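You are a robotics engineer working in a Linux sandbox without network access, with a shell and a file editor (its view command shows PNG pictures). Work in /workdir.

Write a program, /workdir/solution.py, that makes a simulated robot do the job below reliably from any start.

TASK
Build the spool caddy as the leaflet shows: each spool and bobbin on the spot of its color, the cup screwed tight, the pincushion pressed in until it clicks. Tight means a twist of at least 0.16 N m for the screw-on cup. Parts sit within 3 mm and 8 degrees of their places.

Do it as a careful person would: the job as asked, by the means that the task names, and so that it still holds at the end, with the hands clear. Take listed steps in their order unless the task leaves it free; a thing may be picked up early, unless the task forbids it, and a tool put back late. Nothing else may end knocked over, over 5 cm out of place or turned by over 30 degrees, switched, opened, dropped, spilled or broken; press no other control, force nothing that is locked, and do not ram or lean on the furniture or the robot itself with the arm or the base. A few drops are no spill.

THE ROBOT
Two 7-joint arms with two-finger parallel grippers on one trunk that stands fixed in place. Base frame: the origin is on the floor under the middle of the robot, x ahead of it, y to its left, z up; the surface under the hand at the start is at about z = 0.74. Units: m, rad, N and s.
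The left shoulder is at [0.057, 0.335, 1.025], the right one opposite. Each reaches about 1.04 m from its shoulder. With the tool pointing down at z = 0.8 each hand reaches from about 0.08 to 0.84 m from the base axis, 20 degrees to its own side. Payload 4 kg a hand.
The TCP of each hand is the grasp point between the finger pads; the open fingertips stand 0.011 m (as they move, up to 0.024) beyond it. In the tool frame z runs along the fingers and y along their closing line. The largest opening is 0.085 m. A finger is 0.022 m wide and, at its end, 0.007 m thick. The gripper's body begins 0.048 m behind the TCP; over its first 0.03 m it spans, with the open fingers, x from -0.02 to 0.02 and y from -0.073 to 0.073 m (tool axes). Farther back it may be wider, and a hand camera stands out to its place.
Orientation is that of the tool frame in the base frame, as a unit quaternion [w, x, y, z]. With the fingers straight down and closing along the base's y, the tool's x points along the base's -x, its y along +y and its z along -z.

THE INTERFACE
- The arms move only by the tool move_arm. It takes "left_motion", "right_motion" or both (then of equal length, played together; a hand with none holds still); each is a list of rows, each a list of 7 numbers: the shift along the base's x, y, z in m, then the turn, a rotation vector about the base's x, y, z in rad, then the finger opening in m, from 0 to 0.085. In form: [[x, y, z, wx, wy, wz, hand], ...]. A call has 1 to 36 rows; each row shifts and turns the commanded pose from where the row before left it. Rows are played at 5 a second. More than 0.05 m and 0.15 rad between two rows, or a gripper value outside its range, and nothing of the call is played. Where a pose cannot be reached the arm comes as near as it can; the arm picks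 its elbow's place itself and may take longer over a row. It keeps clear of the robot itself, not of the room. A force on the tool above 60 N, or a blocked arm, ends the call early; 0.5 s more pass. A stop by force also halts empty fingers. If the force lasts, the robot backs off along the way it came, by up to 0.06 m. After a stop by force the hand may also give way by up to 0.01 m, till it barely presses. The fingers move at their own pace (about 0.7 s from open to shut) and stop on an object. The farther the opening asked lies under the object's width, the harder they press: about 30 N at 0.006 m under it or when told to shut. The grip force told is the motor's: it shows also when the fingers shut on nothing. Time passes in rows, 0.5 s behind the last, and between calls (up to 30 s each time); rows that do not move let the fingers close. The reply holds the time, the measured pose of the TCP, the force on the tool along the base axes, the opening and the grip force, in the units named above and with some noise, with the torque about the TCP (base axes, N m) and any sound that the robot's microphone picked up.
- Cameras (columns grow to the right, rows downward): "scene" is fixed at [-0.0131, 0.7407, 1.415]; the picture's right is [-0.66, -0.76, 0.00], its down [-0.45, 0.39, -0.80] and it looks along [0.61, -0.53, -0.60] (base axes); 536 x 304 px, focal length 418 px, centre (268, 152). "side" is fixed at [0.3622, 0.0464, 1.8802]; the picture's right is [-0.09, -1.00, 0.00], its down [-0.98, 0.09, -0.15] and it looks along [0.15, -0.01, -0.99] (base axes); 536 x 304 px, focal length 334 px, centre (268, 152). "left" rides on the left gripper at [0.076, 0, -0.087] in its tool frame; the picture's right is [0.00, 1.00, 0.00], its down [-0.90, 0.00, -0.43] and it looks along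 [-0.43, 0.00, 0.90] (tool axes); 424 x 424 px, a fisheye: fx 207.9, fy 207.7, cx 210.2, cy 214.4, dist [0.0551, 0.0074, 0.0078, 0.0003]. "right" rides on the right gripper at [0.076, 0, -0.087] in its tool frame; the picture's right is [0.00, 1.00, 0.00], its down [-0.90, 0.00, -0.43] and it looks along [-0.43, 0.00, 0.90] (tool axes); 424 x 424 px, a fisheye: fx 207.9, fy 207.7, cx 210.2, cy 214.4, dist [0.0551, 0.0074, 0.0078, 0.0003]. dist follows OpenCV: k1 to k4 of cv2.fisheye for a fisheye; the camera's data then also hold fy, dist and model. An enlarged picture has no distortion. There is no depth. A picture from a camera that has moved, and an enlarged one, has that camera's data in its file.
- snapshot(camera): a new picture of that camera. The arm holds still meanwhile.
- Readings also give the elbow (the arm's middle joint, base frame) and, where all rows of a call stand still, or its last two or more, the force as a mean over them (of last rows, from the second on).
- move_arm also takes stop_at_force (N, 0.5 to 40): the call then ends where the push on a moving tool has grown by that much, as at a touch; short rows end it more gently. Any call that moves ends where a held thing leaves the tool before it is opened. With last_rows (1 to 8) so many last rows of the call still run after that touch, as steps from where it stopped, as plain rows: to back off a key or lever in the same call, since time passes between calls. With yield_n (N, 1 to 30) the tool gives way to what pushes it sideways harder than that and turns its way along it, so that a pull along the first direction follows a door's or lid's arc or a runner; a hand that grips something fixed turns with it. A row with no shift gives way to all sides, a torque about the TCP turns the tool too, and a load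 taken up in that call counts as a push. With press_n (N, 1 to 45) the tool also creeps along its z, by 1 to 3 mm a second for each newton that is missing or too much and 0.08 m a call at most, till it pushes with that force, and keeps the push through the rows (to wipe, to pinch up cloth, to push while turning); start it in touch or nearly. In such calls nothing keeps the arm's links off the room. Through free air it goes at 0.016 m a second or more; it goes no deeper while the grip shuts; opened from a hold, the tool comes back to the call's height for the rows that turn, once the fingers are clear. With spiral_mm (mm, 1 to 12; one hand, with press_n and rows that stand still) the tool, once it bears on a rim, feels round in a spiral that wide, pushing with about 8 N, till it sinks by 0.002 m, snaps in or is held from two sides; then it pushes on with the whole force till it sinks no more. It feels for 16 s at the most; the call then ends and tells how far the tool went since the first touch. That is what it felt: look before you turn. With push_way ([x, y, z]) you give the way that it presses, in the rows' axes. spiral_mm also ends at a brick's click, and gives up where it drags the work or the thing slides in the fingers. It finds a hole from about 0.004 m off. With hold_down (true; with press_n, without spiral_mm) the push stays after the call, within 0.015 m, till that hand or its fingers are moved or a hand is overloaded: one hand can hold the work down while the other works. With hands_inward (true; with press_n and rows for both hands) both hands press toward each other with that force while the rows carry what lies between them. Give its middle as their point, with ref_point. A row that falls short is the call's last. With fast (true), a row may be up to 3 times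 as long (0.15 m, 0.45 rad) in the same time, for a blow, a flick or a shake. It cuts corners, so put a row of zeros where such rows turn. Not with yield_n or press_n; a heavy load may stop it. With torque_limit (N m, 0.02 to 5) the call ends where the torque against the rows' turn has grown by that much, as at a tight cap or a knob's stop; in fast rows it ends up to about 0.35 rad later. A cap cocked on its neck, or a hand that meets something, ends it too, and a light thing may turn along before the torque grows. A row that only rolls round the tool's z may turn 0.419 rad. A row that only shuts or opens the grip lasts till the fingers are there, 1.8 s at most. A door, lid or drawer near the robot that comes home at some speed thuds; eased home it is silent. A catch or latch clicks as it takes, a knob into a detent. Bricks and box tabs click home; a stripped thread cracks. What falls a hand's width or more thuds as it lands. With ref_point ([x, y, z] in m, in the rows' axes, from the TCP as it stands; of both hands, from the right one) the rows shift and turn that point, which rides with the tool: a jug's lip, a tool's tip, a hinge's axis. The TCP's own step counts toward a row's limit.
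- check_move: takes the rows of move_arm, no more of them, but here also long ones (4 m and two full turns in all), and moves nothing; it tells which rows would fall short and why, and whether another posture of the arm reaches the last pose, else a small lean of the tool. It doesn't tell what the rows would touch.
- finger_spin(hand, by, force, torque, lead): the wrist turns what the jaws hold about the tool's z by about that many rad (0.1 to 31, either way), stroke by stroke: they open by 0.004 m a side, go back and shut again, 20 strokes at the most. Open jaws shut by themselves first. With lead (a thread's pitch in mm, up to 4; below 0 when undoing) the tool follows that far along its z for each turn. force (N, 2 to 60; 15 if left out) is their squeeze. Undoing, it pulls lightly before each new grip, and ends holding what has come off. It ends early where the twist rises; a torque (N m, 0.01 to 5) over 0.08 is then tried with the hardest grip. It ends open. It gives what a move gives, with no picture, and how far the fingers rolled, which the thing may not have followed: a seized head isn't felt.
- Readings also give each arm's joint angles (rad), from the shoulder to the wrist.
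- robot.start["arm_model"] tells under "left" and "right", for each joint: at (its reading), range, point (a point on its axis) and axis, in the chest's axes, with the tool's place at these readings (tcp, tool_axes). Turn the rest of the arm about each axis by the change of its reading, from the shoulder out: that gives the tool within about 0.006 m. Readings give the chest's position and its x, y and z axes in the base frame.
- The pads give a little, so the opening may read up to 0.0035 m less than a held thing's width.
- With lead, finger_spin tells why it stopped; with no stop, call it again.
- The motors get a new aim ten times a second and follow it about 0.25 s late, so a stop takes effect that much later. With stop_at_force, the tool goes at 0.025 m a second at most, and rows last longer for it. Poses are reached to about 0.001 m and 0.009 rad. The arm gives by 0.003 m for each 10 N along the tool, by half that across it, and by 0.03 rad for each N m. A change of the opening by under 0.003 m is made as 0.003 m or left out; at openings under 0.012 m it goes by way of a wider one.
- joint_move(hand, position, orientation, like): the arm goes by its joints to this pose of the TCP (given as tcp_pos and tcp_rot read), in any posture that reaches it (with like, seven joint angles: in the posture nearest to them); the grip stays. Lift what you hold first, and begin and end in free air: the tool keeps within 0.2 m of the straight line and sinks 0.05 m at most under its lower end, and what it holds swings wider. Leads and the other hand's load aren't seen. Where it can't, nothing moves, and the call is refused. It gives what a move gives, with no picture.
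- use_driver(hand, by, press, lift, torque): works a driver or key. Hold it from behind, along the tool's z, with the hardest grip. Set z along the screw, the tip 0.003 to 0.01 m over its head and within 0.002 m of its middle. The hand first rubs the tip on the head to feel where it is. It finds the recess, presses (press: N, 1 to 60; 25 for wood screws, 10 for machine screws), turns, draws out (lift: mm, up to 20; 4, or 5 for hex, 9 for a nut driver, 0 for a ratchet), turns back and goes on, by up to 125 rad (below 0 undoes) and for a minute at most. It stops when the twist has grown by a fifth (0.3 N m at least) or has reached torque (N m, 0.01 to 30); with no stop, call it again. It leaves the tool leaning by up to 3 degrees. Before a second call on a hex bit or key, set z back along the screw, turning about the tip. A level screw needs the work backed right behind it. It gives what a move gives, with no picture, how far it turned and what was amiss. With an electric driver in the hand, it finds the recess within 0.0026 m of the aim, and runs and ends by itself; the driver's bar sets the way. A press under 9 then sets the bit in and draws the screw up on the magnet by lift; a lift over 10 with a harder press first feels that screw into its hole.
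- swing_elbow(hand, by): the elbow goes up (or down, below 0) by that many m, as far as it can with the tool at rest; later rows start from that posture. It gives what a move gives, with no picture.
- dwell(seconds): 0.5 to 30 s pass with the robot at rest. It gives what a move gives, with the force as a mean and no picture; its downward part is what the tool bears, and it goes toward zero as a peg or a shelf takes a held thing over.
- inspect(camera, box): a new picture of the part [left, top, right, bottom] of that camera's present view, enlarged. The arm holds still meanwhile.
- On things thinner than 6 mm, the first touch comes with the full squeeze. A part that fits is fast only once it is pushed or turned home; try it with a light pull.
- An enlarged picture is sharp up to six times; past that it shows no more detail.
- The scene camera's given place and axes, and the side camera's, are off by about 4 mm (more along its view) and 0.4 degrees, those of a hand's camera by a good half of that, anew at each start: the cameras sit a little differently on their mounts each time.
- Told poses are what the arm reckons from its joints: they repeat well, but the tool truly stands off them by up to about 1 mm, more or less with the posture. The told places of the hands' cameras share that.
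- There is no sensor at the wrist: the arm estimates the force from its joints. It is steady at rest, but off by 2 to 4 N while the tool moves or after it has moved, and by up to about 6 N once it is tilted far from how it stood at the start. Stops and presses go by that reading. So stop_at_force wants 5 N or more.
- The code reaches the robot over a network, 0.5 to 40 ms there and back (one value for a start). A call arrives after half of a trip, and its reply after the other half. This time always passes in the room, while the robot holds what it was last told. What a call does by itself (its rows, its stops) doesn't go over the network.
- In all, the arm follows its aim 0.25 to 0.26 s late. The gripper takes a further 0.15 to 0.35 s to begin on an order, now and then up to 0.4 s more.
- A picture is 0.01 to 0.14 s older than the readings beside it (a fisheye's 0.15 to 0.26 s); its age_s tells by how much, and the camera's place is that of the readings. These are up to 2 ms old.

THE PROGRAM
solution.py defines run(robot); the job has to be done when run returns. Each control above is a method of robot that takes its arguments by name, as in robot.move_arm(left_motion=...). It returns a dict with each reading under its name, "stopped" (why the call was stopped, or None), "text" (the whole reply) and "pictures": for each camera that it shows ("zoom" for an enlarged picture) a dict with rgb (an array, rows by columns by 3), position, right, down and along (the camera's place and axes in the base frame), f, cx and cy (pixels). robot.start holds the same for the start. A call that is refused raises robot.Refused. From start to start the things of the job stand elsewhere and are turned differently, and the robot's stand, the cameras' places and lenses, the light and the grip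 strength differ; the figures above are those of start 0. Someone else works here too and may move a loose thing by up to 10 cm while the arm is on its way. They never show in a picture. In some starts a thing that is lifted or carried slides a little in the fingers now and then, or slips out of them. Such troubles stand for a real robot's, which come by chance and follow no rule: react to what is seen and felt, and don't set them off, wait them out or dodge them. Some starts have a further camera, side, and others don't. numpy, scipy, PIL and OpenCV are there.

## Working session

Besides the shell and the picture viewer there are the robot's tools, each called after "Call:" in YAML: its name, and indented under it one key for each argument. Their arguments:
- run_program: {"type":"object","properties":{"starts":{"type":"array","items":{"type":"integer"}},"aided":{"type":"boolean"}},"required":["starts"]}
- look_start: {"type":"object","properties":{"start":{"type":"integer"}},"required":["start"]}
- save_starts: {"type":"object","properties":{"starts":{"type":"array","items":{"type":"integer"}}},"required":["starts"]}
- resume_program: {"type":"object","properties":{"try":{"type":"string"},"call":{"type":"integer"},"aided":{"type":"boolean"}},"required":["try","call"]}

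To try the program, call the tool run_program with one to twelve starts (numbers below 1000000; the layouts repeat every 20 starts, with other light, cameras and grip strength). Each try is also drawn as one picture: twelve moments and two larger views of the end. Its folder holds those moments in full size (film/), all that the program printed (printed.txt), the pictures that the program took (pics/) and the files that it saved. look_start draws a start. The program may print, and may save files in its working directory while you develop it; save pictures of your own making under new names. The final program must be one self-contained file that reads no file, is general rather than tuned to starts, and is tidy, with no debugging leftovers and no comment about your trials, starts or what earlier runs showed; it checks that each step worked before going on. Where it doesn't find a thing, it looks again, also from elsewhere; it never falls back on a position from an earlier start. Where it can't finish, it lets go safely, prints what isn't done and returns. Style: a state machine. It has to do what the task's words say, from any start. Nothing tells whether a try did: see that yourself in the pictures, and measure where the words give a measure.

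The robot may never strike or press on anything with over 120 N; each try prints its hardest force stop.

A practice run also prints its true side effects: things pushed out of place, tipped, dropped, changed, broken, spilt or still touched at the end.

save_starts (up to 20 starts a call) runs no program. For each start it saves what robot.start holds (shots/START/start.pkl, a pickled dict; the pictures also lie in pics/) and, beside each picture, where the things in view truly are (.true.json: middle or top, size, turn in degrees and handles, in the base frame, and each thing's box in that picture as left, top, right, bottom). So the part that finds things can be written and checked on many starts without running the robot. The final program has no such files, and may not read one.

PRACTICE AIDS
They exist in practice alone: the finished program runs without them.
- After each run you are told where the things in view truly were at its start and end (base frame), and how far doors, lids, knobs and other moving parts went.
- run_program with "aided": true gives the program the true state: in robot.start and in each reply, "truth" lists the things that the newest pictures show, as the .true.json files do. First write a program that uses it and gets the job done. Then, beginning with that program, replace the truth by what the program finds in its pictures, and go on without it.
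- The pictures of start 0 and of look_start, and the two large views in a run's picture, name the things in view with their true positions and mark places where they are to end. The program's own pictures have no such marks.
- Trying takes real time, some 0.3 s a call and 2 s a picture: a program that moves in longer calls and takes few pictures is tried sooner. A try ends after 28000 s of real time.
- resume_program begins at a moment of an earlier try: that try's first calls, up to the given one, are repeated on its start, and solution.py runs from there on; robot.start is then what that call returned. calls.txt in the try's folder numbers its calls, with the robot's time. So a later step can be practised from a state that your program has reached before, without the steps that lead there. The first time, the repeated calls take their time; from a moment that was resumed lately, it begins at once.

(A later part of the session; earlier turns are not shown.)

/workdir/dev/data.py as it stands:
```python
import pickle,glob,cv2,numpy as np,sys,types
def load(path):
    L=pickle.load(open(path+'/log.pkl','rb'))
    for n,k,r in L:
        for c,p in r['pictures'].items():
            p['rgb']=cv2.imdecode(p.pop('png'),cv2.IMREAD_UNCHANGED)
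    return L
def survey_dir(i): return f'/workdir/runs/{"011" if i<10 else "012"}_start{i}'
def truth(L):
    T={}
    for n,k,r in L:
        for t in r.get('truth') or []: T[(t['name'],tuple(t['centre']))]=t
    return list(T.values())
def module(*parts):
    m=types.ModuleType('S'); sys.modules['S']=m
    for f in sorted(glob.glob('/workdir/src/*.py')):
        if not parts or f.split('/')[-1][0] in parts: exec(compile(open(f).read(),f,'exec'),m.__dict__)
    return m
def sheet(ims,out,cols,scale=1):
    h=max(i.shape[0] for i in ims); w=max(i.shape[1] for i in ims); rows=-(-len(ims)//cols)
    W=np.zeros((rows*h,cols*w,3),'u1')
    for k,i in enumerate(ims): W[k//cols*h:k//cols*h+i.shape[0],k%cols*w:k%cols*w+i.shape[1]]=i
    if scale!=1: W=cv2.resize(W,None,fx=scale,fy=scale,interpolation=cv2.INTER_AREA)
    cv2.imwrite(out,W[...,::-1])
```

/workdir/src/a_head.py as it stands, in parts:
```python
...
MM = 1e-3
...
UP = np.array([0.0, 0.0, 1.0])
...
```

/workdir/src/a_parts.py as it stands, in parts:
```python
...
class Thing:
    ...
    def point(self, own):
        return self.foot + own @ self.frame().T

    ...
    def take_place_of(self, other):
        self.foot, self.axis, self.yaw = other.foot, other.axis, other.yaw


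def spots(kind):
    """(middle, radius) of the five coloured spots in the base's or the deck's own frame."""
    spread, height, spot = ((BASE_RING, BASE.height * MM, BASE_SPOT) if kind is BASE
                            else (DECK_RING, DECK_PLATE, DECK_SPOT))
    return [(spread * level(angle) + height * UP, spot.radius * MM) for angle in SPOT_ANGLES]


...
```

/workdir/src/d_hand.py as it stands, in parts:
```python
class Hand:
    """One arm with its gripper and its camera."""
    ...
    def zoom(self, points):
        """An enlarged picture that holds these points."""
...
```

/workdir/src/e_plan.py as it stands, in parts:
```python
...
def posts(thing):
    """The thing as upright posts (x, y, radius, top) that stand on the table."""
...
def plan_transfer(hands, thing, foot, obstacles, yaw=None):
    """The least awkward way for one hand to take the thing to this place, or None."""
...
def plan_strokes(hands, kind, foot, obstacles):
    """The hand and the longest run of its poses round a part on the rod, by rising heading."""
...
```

View /workdir/tmp/a.png

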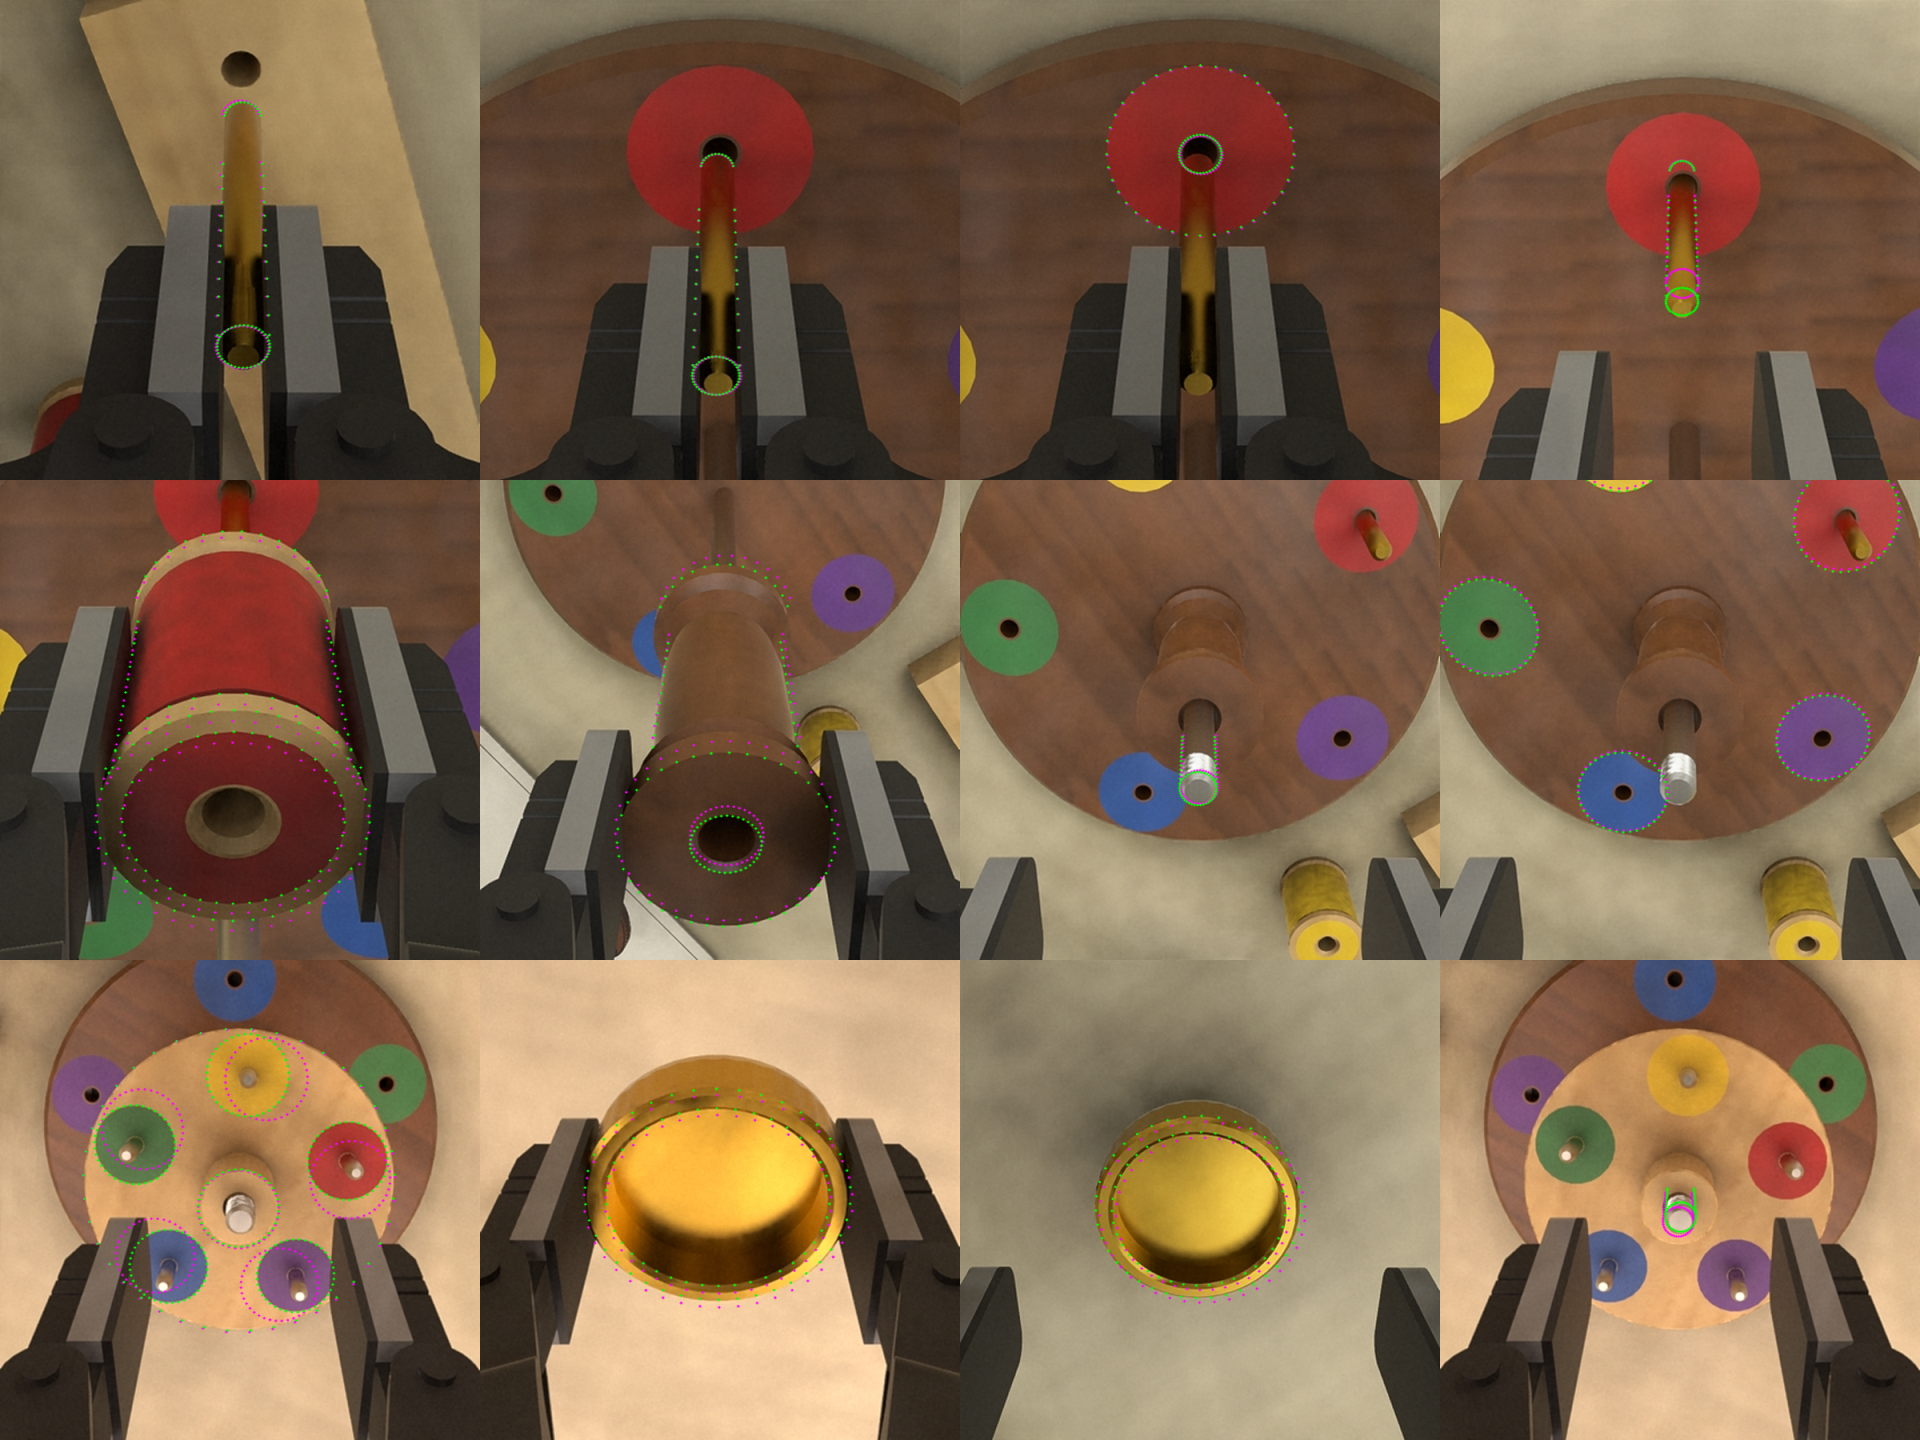

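```bash
cd /workdir && cat > src/f_scene.py <<'E'
# ---------------------------------------------------------------- the map of the table

class Scene:
    """Where everything stands, and where each part belongs."""

    def __init__(self):
        self.leaflet, self.base, self.rack = Thing(LEAFLET), Thing(BASE), Thing(RACK)
        self.column, self.deck = Thing(COLUMN, "walnut"), Thing(DECK)
        self.cup, self.cushion = Thing(CUP, "yellow"), Thing(CUSHION, "red")
        self.pins, self.spools, self.bobbins = ([Thing(kind, colour) for colour in COLOURS]
                                                for kind in (PIN, SPOOL, BOBBIN))
        self.parts = [*self.pins, *self.spools, self.column, self.deck, *self.bobbins, self.cup, self.cushion]
        self.things = [self.leaflet, self.base, self.rack, *self.parts]

    def seat(self, part):
        """The part as it stands in the finished caddy."""
        kind, yaw = part.kind, self.base.yaw
        if kind in (PIN, SPOOL, BOBBIN):
            carrier = self.deck if kind is BOBBIN else self.base
            middle, _ = spots(carrier.kind)[COLOURS.index(part.colour)]
            foot = carrier.point(middle - (HOLE_DEPTH if kind is PIN else 0) * UP)
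        else:
            stack = [BASE, COLUMN, DECK, CUP, CUSHION]
            height = sum(below.height for below in stack[:stack.index(kind)]) * MM
            foot = self.base.foot + (height - (CUP_DEPTH if kind is CUSHION else 0)) * UP
        return replace(part, foot=foot, axis=UP, yaw=yaw + DECK_TURN)

    def obstacles(self, but=None, margin=0.0):
        """Posts for everything else; those of loose things are widened by the margin."""
        return np.concatenate([posts(thing) + [0, 0, 0 if thing.fitted or thing is self.leaflet else margin, 0]
                               for thing in self.things if thing is not but and thing.foot is not None])
E
cat > tmp/p2.py <<'E'
import sys,time,pickle; sys.path.insert(0,'dev')
from data import *
S=module('a','b','c','d','e','f'); np.set_printoptions(precision=2,suppress=True,linewidth=200)
def hands():
    H=[]
    for n in('left','right'):
        h=S.Hand.__new__(S.Hand); h.name=n; h.side=1 if n=='left' else -1; h.shoulder=np.array([0.06,0.33*h.side,1.0246]); H.append(h)
    return H
def scene(i):
    sc=S.Scene()
    for k,c,f,y in pickle.load(open(f'tmp/map{i}.pkl','rb')):
        t=[t for t in sc.things if t.kind.name==k and t.colour==c][0]; t.foot,t.yaw=f,y
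    for j,p in enumerate(sc.pins): p.foot=sc.rack.point(np.array([(j-2)*0.036,0,0.006]))
    return sc
if __name__=='__main__':
  H=hands()
  for i in map(int,sys.argv[1:]):
    sc=scene(i); out=[]; t0=time.time()
    for p in sc.parts:
        s=sc.seat(p); pl=S.plan_transfer(H,p,s.foot,sc.obstacles(p),s.yaw if p.kind is S.DECK else None)
        out.append(p.kind.name[:3]+(f':{pl.hand.name[0]}{pl.pick[4]:.1f}/{pl.cost:.1f}' if pl else ':NONE'))
        if p.kind in(S.CUP,):
            try: h,ps=S.plan_strokes(H,p.kind,s.foot,sc.obstacles(p)); out.append(f'[{h.name[0]} t{ps[0,4]} {np.ptp(ps[:,3]):.1f}]')
            except S.Trouble as e: out.append('[NOSTROKE]')
        p.take_place_of(s); p.fitted=True
    print(i,sc.base.foot[:2],f'{time.time()-t0:.0f}s',' '.join(out),flush=True)
E
export OMP_NUM_THREADS=1 OPENBLAS_NUM_THREADS=1; (python3 tmp/p2.py $(seq 0 9) > tmp/o1 2>&1 & python3 tmp/p2.py $(seq 10 19) > tmp/o2 2>&1; wait); cat tmp/o1 tmp/o2; grep -n "twist\|shut" runs/008_start0/log.txt | cut -c1-150
```

```text
0 [0.66 0.1 ] 8s pin:l0.0/0.1 pin:l0.0/0.2 pin:l0.2/0.8 pin:l0.1/0.5 pin:l0.0/0.0 spo:l0.0/0.0 spo:l0.0/0.1 spo:l0.2/1.1 spo:l0.2/0.8 spo:l0.0/0.2 col:l0.2/0.8 dec:r0.4/1.7 bob:r0.2/1.1 bob:l0.1/1.1 bob:r0.4/2.3 bob:r0.4/2.6 bob:r0.6/2.6 cup:l0.2/1.1 [l t0.12 3.3] pin:l0.2/0.9
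1 [0.67 0.14] 7s pin:l0.1/0.5 pin:l0.1/0.4 pin:l0.2/0.7 pin:l0.1/0.4 pin:l0.0/0.1 spo:l0.4/1.2 spo:l0.0/0.2 spo:l0.6/1.9 spo:l0.1/0.6 spo:l0.0/0.1 col:l0.2/1.0 dec:l0.4/1.8 bob:r0.4/1.6 bob:l0.1/1.3 bob:l0.2/1.5 bob:l0.4/2.1 bob:l0.0/1.3 cup:r0.6/1.8 [l t0.12 3.3] pin:l0.2/0.9
2 [ 0.62 -0.04] 10s pin:l0.0/0.1 pin:l0.1/0.6 pin:r0.4/1.2 pin:l0.2/0.8 pin:l0.0/0.2 spo:l0.0/0.5 spo:l0.1/0.5 spo:l0.2/1.3 spo:l0.1/0.7 spo:r0.0/0.2 col:r0.0/0.7 dec:r0.0/0.8 bob:r0.0/0.5 bob:r0.0/0.9 bob:r0.1/1.1 bob:r0.1/1.4 bob:l0.0/1.4 cup:r0.1/0.4 [r t0.12 3.6] pin:l0.2/1.2
3 [0.62 0.03] 10s pin:l0.0/0.1 pin:l0.0/0.2 pin:l0.1/0.8 pin:l0.1/0.5 pin:l0.0/0.1 spo:l0.0/0.3 spo:l0.0/0.1 spo:r0.1/0.6 spo:l0.1/0.4 spo:r0.2/0.8 col:r0.1/0.6 dec:r0.1/1.5 bob:l0.0/1.0 bob:l0.1/1.1 bob:r0.2/1.4 bob:r0.2/1.5 bob:l0.1/1.5 cup:r0.1/0.8 [l t0.12 3.3] pin:r0.2/0.9
4 [0.68 0.14] 7s pin:l0.2/0.9 pin:l0.0/0.6 pin:l0.0/0.3 pin:l0.0/0.3 pin:l0.1/0.8 spo:l0.2/0.8 spo:l0.0/0.3 spo:l0.0/0.3 spo:l0.1/0.5 spo:l0.1/0.6 col:r0.4/1.4 dec:l0.1/1.0 bob:l0.6/2.1 bob:l0.4/2.4 bob:l0.0/1.0 bob:l0.2/2.0 bob:l0.2/2.0 cup:r0.6/1.5 [l t0.12 3.0] pin:l0.6/1.9
5 [ 0.63 -0.02] 10s pin:l0.0/0.1 pin:l0.1/0.6 pin:l0.2/1.2 pin:l0.2/0.8 pin:l0.0/0.2 spo:l0.0/0.0 spo:l0.1/0.5 spo:r0.1/0.6 spo:l0.1/0.6 spo:l0.0/0.3 col:r0.0/0.6 dec:r0.1/1.0 bob:r0.1/0.7 bob:r0.0/1.2 bob:r0.1/1.2 bob:l0.0/1.4 bob:r0.0/1.5 cup:r0.1/0.7 [r t0.12 3.3] pin:l0.2/1.2
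6 [ 0.61 -0.09] 9s pin:l0.0/0.3 pin:r0.1/0.6 pin:r0.2/0.8 pin:l0.2/0.9 pin:l0.0/0.2 spo:l0.0/0.1 spo:l0.2/0.8 spo:l0.4/1.8 spo:r0.1/0.4 spo:l0.0/0.2 col:r0.0/0.5 dec:r0.0/0.8 bob:r0.0/1.0 bob:r0.0/1.2 bob:r0.2/1.5 bob:r0.0/1.3 bob:r0.0/1.4 cup:r-0.2/0.9 [r t0.12 4.2] pin:r0.2/0.9
7 [0.71 0.08] 5s pin:l0.0/0.1 pin:l0.2/0.7 pin:l0.2/1.6 pin:l0.2/1.0 pin:l0.1/0.7 spo:l0.1/0.4 spo:l0.2/0.7 spo:l0.2/1.5 spo:l0.6/1.7 spo:l0.1/0.6 col:l0.2/0.8 dec:r0.6/2.4 bob:r0.4/1.6 bob:r0.7/3.1 bob:l0.4/1.8 bob:l0.2/2.7 bob:l0.4/2.4 cup:r0.4/1.5 [l t0.4 2.4] pin:l0.2/1.2
8 [0.6 0. ] 5s pin:l0.0/0.1 pin:l0.0/0.3 pin:l0.1/0.7 pin:l0.0/0.2 pin:l0.0/0.0 spo:l0.7/2.6 spo:l0.2/1.1 spo:l0.2/0.8 spo:l0.0/0.2 spo:l0.0/0.3 col:r0.2/0.9 dec:r0.6/2.9 bob:r0.0/0.5 bob:r0.0/1.2 bob:r0.2/1.3 bob:r0.1/1.2 bob:r0.0/1.4 cup:r0.1/0.4 [l t0.12 3.6] pin:l0.1/0.8
9 [ 0.64 -0.01] 8s pin:l0.0/0.1 pin:l0.1/0.6 pin:l0.2/1.2 pin:l0.2/0.7 pin:l0.0/0.1 spo:l0.2/0.7 spo:r0.0/0.1 spo:l0.2/1.2 spo:l0.2/0.7 spo:l0.0/0.0 col:r0.4/1.1 dec:l0.1/1.1 bob:r0.0/0.6 bob:r0.2/1.9 bob:r0.2/1.3 bob:r0.2/1.6 bob:l0.1/1.7 cup:r0.2/0.9 [r t0.25 2.7] pin:l0.2/1.1
10 [0.73 0.01] 7s pin:l0.2/0.8 pin:l0.1/0.5 pin:r0.2/0.8 pin:r0.4/1.3 pin:l0.4/1.7 spo:l0.2/0.8 spo:l0.1/0.4 spo:l0.2/1.0 spo:r0.6/1.9 spo:l0.4/1.7 col:r0.4/1.2 dec:r0.6/2.2 bob:l0.2/1.3 bob:r0.2/1.7 bob:r0.7/3.1 bob:l0.4/2.5 bob:r0.4/2.9 cup:r0.4/1.2 [l t0.55 2.1] pin:l0.4/1.6
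11 [0.64 0.11] 9s pin:l0.0/0.1 pin:l0.0/0.1 pin:l0.0/0.1 pin:l0.1/0.5 pin:l0.1/0.4 spo:l0.0/0.1 spo:l0.0/0.4 spo:l0.0/0.1 spo:l0.1/0.4 spo:l0.1/0.7 col:l0.0/0.5 dec:r0.4/1.6 bob:r0.6/3.4 bob:l0.0/0.9 bob:l0.0/0.9 bob:l0.1/1.0 bob:l0.2/2.0 cup:r0.4/1.2 [l t0.12 3.6] pin:l0.1/0.9
12 [ 0.68 -0.05] 8s pin:r0.2/1.1 pin:l0.2/0.8 pin:l0.0/0.4 pin:l0.1/0.7 pin:r0.6/1.6 spo:l0.4/1.9 spo:l0.2/0.8 spo:r0.0/0.3 spo:r0.0/0.0 spo:r0.4/1.2 col:r0.2/1.0 dec:r0.2/2.1 bob:r0.2/1.4 bob:r0.2/2.6 bob:r0.1/1.3 bob:r-0.4/2.0 bob:r0.4/2.4 cup:r0.2/0.9 [r t0.4 2.7] pin:r0.2/1.0
13 [ 0.48 -0.04] 9s pin:l0.0/0.2 pin:l0.0/0.2 pin:l0.0/0.2 pin:l0.0/0.2 pin:l0.0/0.3 spo:l0.0/0.2 spo:l0.2/0.9 spo:r0.1/0.7 spo:l0.0/0.4 spo:l0.0/0.2 col:r0.0/0.3 dec:r0.0/0.5 bob:r0.0/0.7 bob:r0.0/0.8 bob:r0.4/3.0 bob:l0.1/1.2 bob:r0.0/1.4 cup:r0.2/0.7 [r t0.0 4.8] pin:l0.0/0.5
14 [ 0.65 -0.03] 10s pin:l0.0/0.1 pin:l0.2/0.8 pin:r0.4/1.3 pin:l0.2/0.9 pin:l0.0/0.2 spo:l0.1/0.4 spo:l0.2/0.8 spo:l0.4/1.9 spo:l0.2/0.8 spo:l0.0/0.4 col:r0.1/0.6 dec:r0.1/1.0 bob:r0.0/0.7 bob:l0.2/1.7 bob:r0.2/1.4 bob:r0.4/2.1 bob:r0.1/1.8 cup:r0.2/0.8 [r t0.25 2.7] pin:r0.2/1.1
15 [ 0.66 -0.12] 9s pin:r0.1/0.7 pin:r0.0/0.6 pin:r0.1/0.7 pin:r0.2/0.8 pin:r0.1/0.4 spo:r0.0/0.2 spo:l0.7/2.4 spo:r0.2/0.7 spo:l0.4/1.4 spo:l0.1/0.7 col:r0.0/0.4 dec:r0.4/1.9 bob:r0.0/1.3 bob:r0.2/1.4 bob:r0.1/1.2 bob:r0.1/1.4 bob:r0.0/1.3 cup:r0.1/0.8 [r t0.12 3.3] pin:l0.4/1.7
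16 [ 0.54 -0.01] 6s pin:l0.0/0.2 pin:l0.0/0.1 pin:l0.0/0.1 pin:l0.0/0.1 pin:l0.0/0.1 spo:l0.6/2.0 spo:l0.0/0.1 spo:l0.0/0.3 spo:l0.2/0.8 spo:r0.4/1.3 col:r0.0/0.2 dec:r0.1/1.3 bob:r0.0/0.7 bob:l0.0/0.7 bob:r0.6/2.9 bob:r0.0/1.0 bob:r0.1/1.5 cup:r0.6/1.7 [r t0.0 4.8] pin:l0.2/0.9
17 [ 0.44 -0.02] 6s pin:l0.0/0.1 pin:l0.0/0.2 pin:l0.0/0.3 pin:l0.0/0.4 pin:l0.0/0.2 spo:l0.4/1.3 spo:l0.1/0.4 spo:l0.0/0.2 spo:r0.0/0.3 spo:l-0.2/0.7 col:r0.4/1.4 dec:r0.0/0.8 bob:r0.0/0.9 bob:r0.0/1.2 bob:r0.0/1.1 bob:r0.0/1.0 bob:r0.0/1.3 cup:r0.0/0.1 [r t0.0 4.8] pin:l0.0/0.4
18 [ 0.47 -0.23] 7s pin:r0.0/0.3 pin:l0.0/0.2 pin:r0.0/0.5 pin:r0.0/0.4 pin:r0.0/0.5 spo:l0.2/0.9 spo:l0.0/0.5 spo:l0.2/0.9 spo:r0.1/0.6 spo:r0.0/0.3 col:r0.0/0.4 dec:r0.0/0.7 bob:r0.2/1.4 bob:r0.0/0.9 bob:r0.0/1.0 bob:r-0.2/1.3 bob:r0.1/1.9 cup:r0.0/0.1 [r t0.0 4.8] pin:l0.2/1.3
19 [ 0.61 -0.01] 7s pin:l0.0/0.1 pin:l0.1/0.5 pin:l0.2/0.8 pin:l0.0/0.2 pin:l0.0/0.1 spo:l0.2/0.7 spo:l0.1/0.5 spo:l0.2/0.8 spo:l0.1/0.6 spo:r0.0/0.3 col:r0.6/1.6 dec:r0.1/0.8 bob:r0.0/0.6 bob:r0.0/1.3 bob:r0.1/1.4 bob:r0.0/1.3 bob:r0.0/1.8 cup:l0.1/0.6 [r t0.12 3.6] pin:l0.1/0.8
7:shut left t=324.7 p [0.6533, 0.0992, 0.9114] F [1.2, 0.1, 0.5] T [-0.09, -0.02, 0.29] op 0.049 g 29.4 q [0.349, 0.902, -0.056, 0.878, 0.045, 1.363, 
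8:twist left t=325.6 p [0.6534, 0.0993, 0.9114] F [1.3, 0.7, 1.7] T [-0.2, 0.26, 0.71] op 0.049 g 29.3 q [0.342, 0.902, -0.072, 0.88, 0.058, 1.363, 0.
10:twist left t=326.5 p [0.6533, 0.0995, 0.9112] F [2.2, -0.3, 1.7] T [-0.02, -0.17, 0.72] op 0.049 g 29.5 q [0.332, 0.899, -0.094, 0.89, 0.073, 1.351
12:twist left t=327.4 p [0.6531, 0.1002, 0.911] F [0.5, 1.5, 0.6] T [-0.25, 0.04, 0.72] op 0.0483 g 29.3 q [0.323, 0.901, -0.117, 0.888, 0.093, 1.354,
14:twist left t=328.4 p [0.6531, 0.1001, 0.911] F [-1.2, 1.6, -0.4] T [-0.25, -0.31, 0.94] op 0.0483 g 29.1 q [0.316, 0.902, -0.134, 0.888, 0.108, 1.3
```

```bash
cd /workdir && cut -c1-110 runs/009_start0/log.txt | head -40; grep -n "heard" runs/009_start0/log.txt | cut -c1-100;  cat runs/009_start0/printed.txt | tail -20; python3 - <<'E'
import sys; sys.path.insert(0,'dev')
from data import *
import glob
fs=sorted(glob.glob('runs/009_start0/pics/*zoom.png'))[-8:]
ims=[]
for f in fs:
    im=cv2.imread(f)[...,::-1].copy(); cv2.putText(im,f[-12:-9],(5,20),0,0.7,(255,255,0),2); ims.append(im)
sheet(ims,'tmp/a.png',4)
E
```

```text
 left t=345.7 p [0.7194, 0.4494, 0.8986] F [-0.5, 1.5, 0.6] T [-0.26, -0.15, 0.12] op 0.0707 g 0.1 q [0.12, 1.
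 left t=349.0 p [0.7732, 0.4634, 0.8588] F [0.3, -0.6, -0.6] T [0.18, -0.1, 0.0] op 0.0809 g 0.1 q [0.087, 1.2
 left t=350.5 p [0.7733, 0.4625, 0.7699] F [-0.1, 0.4, 0.1] T [0.0, -0.29, 0.22] op 0.0809 g 0.2 q [0.113, 1.3
shut left t=352.4 p [0.773, 0.4627, 0.7696] F [-0.5, 0.6, 0.0] T [-0.01, -0.35, 0.2] op 0.0513 g 29.8 q [0.113
 left t=354.1 p [0.6997, 0.3994, 0.9685] F [-0.7, 1.0, -2.3] T [-0.16, -0.24, 0.12] op 0.0513 g 29.3 q [0.335,
 left t=357.1 p [0.6525, 0.1009, 0.9698] F [-0.3, 1.9, -0.9] T [-0.31, -0.21, -0.07] op 0.0513 g 29.8 q [0.791
 left t=358.9 p [0.6523, 0.1005, 0.9419] F [-0.5, 1.5, 0.2] T [-0.34, 0.07, 0.26] op 0.0513 g 30.1 q [0.798, 0
insert left t=361.3 p [0.6533, 0.0999, 0.9282] F [-1.2, 1.5, 0.3] T [-0.17, -0.12, 0.16] op 0.0513 g 30.0 q [0
 left t=362.9 p [0.6533, 0.0999, 0.9282] F [-1.1, 1.5, -0.5] T [-0.18, -0.12, 0.15] op 0.0799 g 0.0 q [0.798, 
 left t=364.0 p [0.6521, 0.1008, 0.9895] F [-0.7, 1.5, -0.5] T [-0.19, -0.14, 0.14] op 0.0799 g 0.1 q [0.768, 
 left t=365.5 p [0.6523, 0.1004, 0.9748] F [0.5, 1.6, 0.9] T [-0.03, -0.06, 0.3] op 0.0 g 24.3 q [0.679, 0.972
touch left t=367.8 p [0.6526, 0.1, 0.96] F [-0.6, 1.9, 2.0] T [-0.24, -0.15, 0.32] op 0.0 g 24.3 q [0.7, 0.986
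push left t=368.8 p [0.6528, 0.1001, 0.9599] F [0.0, 1.4, 4.6] T [-0.17, -0.07, 0.07] op 0.0 g 24.0 q [0.693, 
push left t=369.7 p [0.6526, 0.1004, 0.9599] F [0.6, 1.0, 5.8] T [-0.12, -0.15, 0.0] op 0.0 g 24.0 q [0.696, 0
push left t=370.6 p [0.6528, 0.1002, 0.9598] F [0.0, 2.1, 8.5] T [-0.08, -0.14, 0.01] op 0.0 g 24.3 q [0.696, 
push left t=371.5 p [0.6527, 0.1003, 0.9598] F [0.3, 1.0, 9.7] T [-0.05, -0.15, 0.01] op 0.0 g 24.5 q [0.698, 
push left t=372.5 p [0.6528, 0.1001, 0.9598] F [-0.1, 2.1, 10.9] T [-0.02, -0.14, 0.0] op 0.0 g 24.2 q [0.698,
push left t=373.4 p [0.6527, 0.1004, 0.9597] F [0.0, 1.1, 13.7] T [-0.12, -0.18, 0.01] op 0.0 g 23.7 q [0.7, 0
push left t=374.3 p [0.6529, 0.1001, 0.9596] F [-0.7, 2.3, 14.7] T [-0.05, -0.23, 0.06] op 0.0 g 24.1 q [0.7, 
push left t=375.2 p [0.653, 0.1001, 0.9593] F [0.6, 1.3, 16.8] T [-0.17, -0.28, -0.08] op 0.0 g 24.2 q [0.703,
push left t=376.2 p [0.6524, 0.1003, 0.9585] F [-2.0, 2.3, 17.1] T [-0.2, -0.11, 0.2] op 0.0 g 23.9 q [0.703, 
push left t=377.1 p [0.6525, 0.1003, 0.9585] F [-3.6, 2.5, 19.8] T [-0.19, -0.08, 0.21] op 0.0 g 23.8 q [0.702
push left t=378.0 p [0.6525, 0.1003, 0.9585] F [-4.1, 2.6, 21.0] T [-0.19, -0.08, 0.21] op 0.0 g 23.9 q [0.703
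push left t=378.9 p [0.6524, 0.1003, 0.9585] F [-4.9, 2.8, 23.7] T [-0.17, -0.07, 0.21] op 0.0 g 24.0 q [0.703
 left t=379.9 p [0.6527, 0.0997, 1.0002] F [0.3, -0.1, 0.3] T [-0.07, 0.13, 0.22] op 0.0 g 24.0 q [0.649, 0.95
21:push left t=376.2 p [0.6524, 0.1003, 0.9585] F [-2.0, 2.3, 17.1] T [-0.2, -0.11, 0.2] op 0.0 g 23
```

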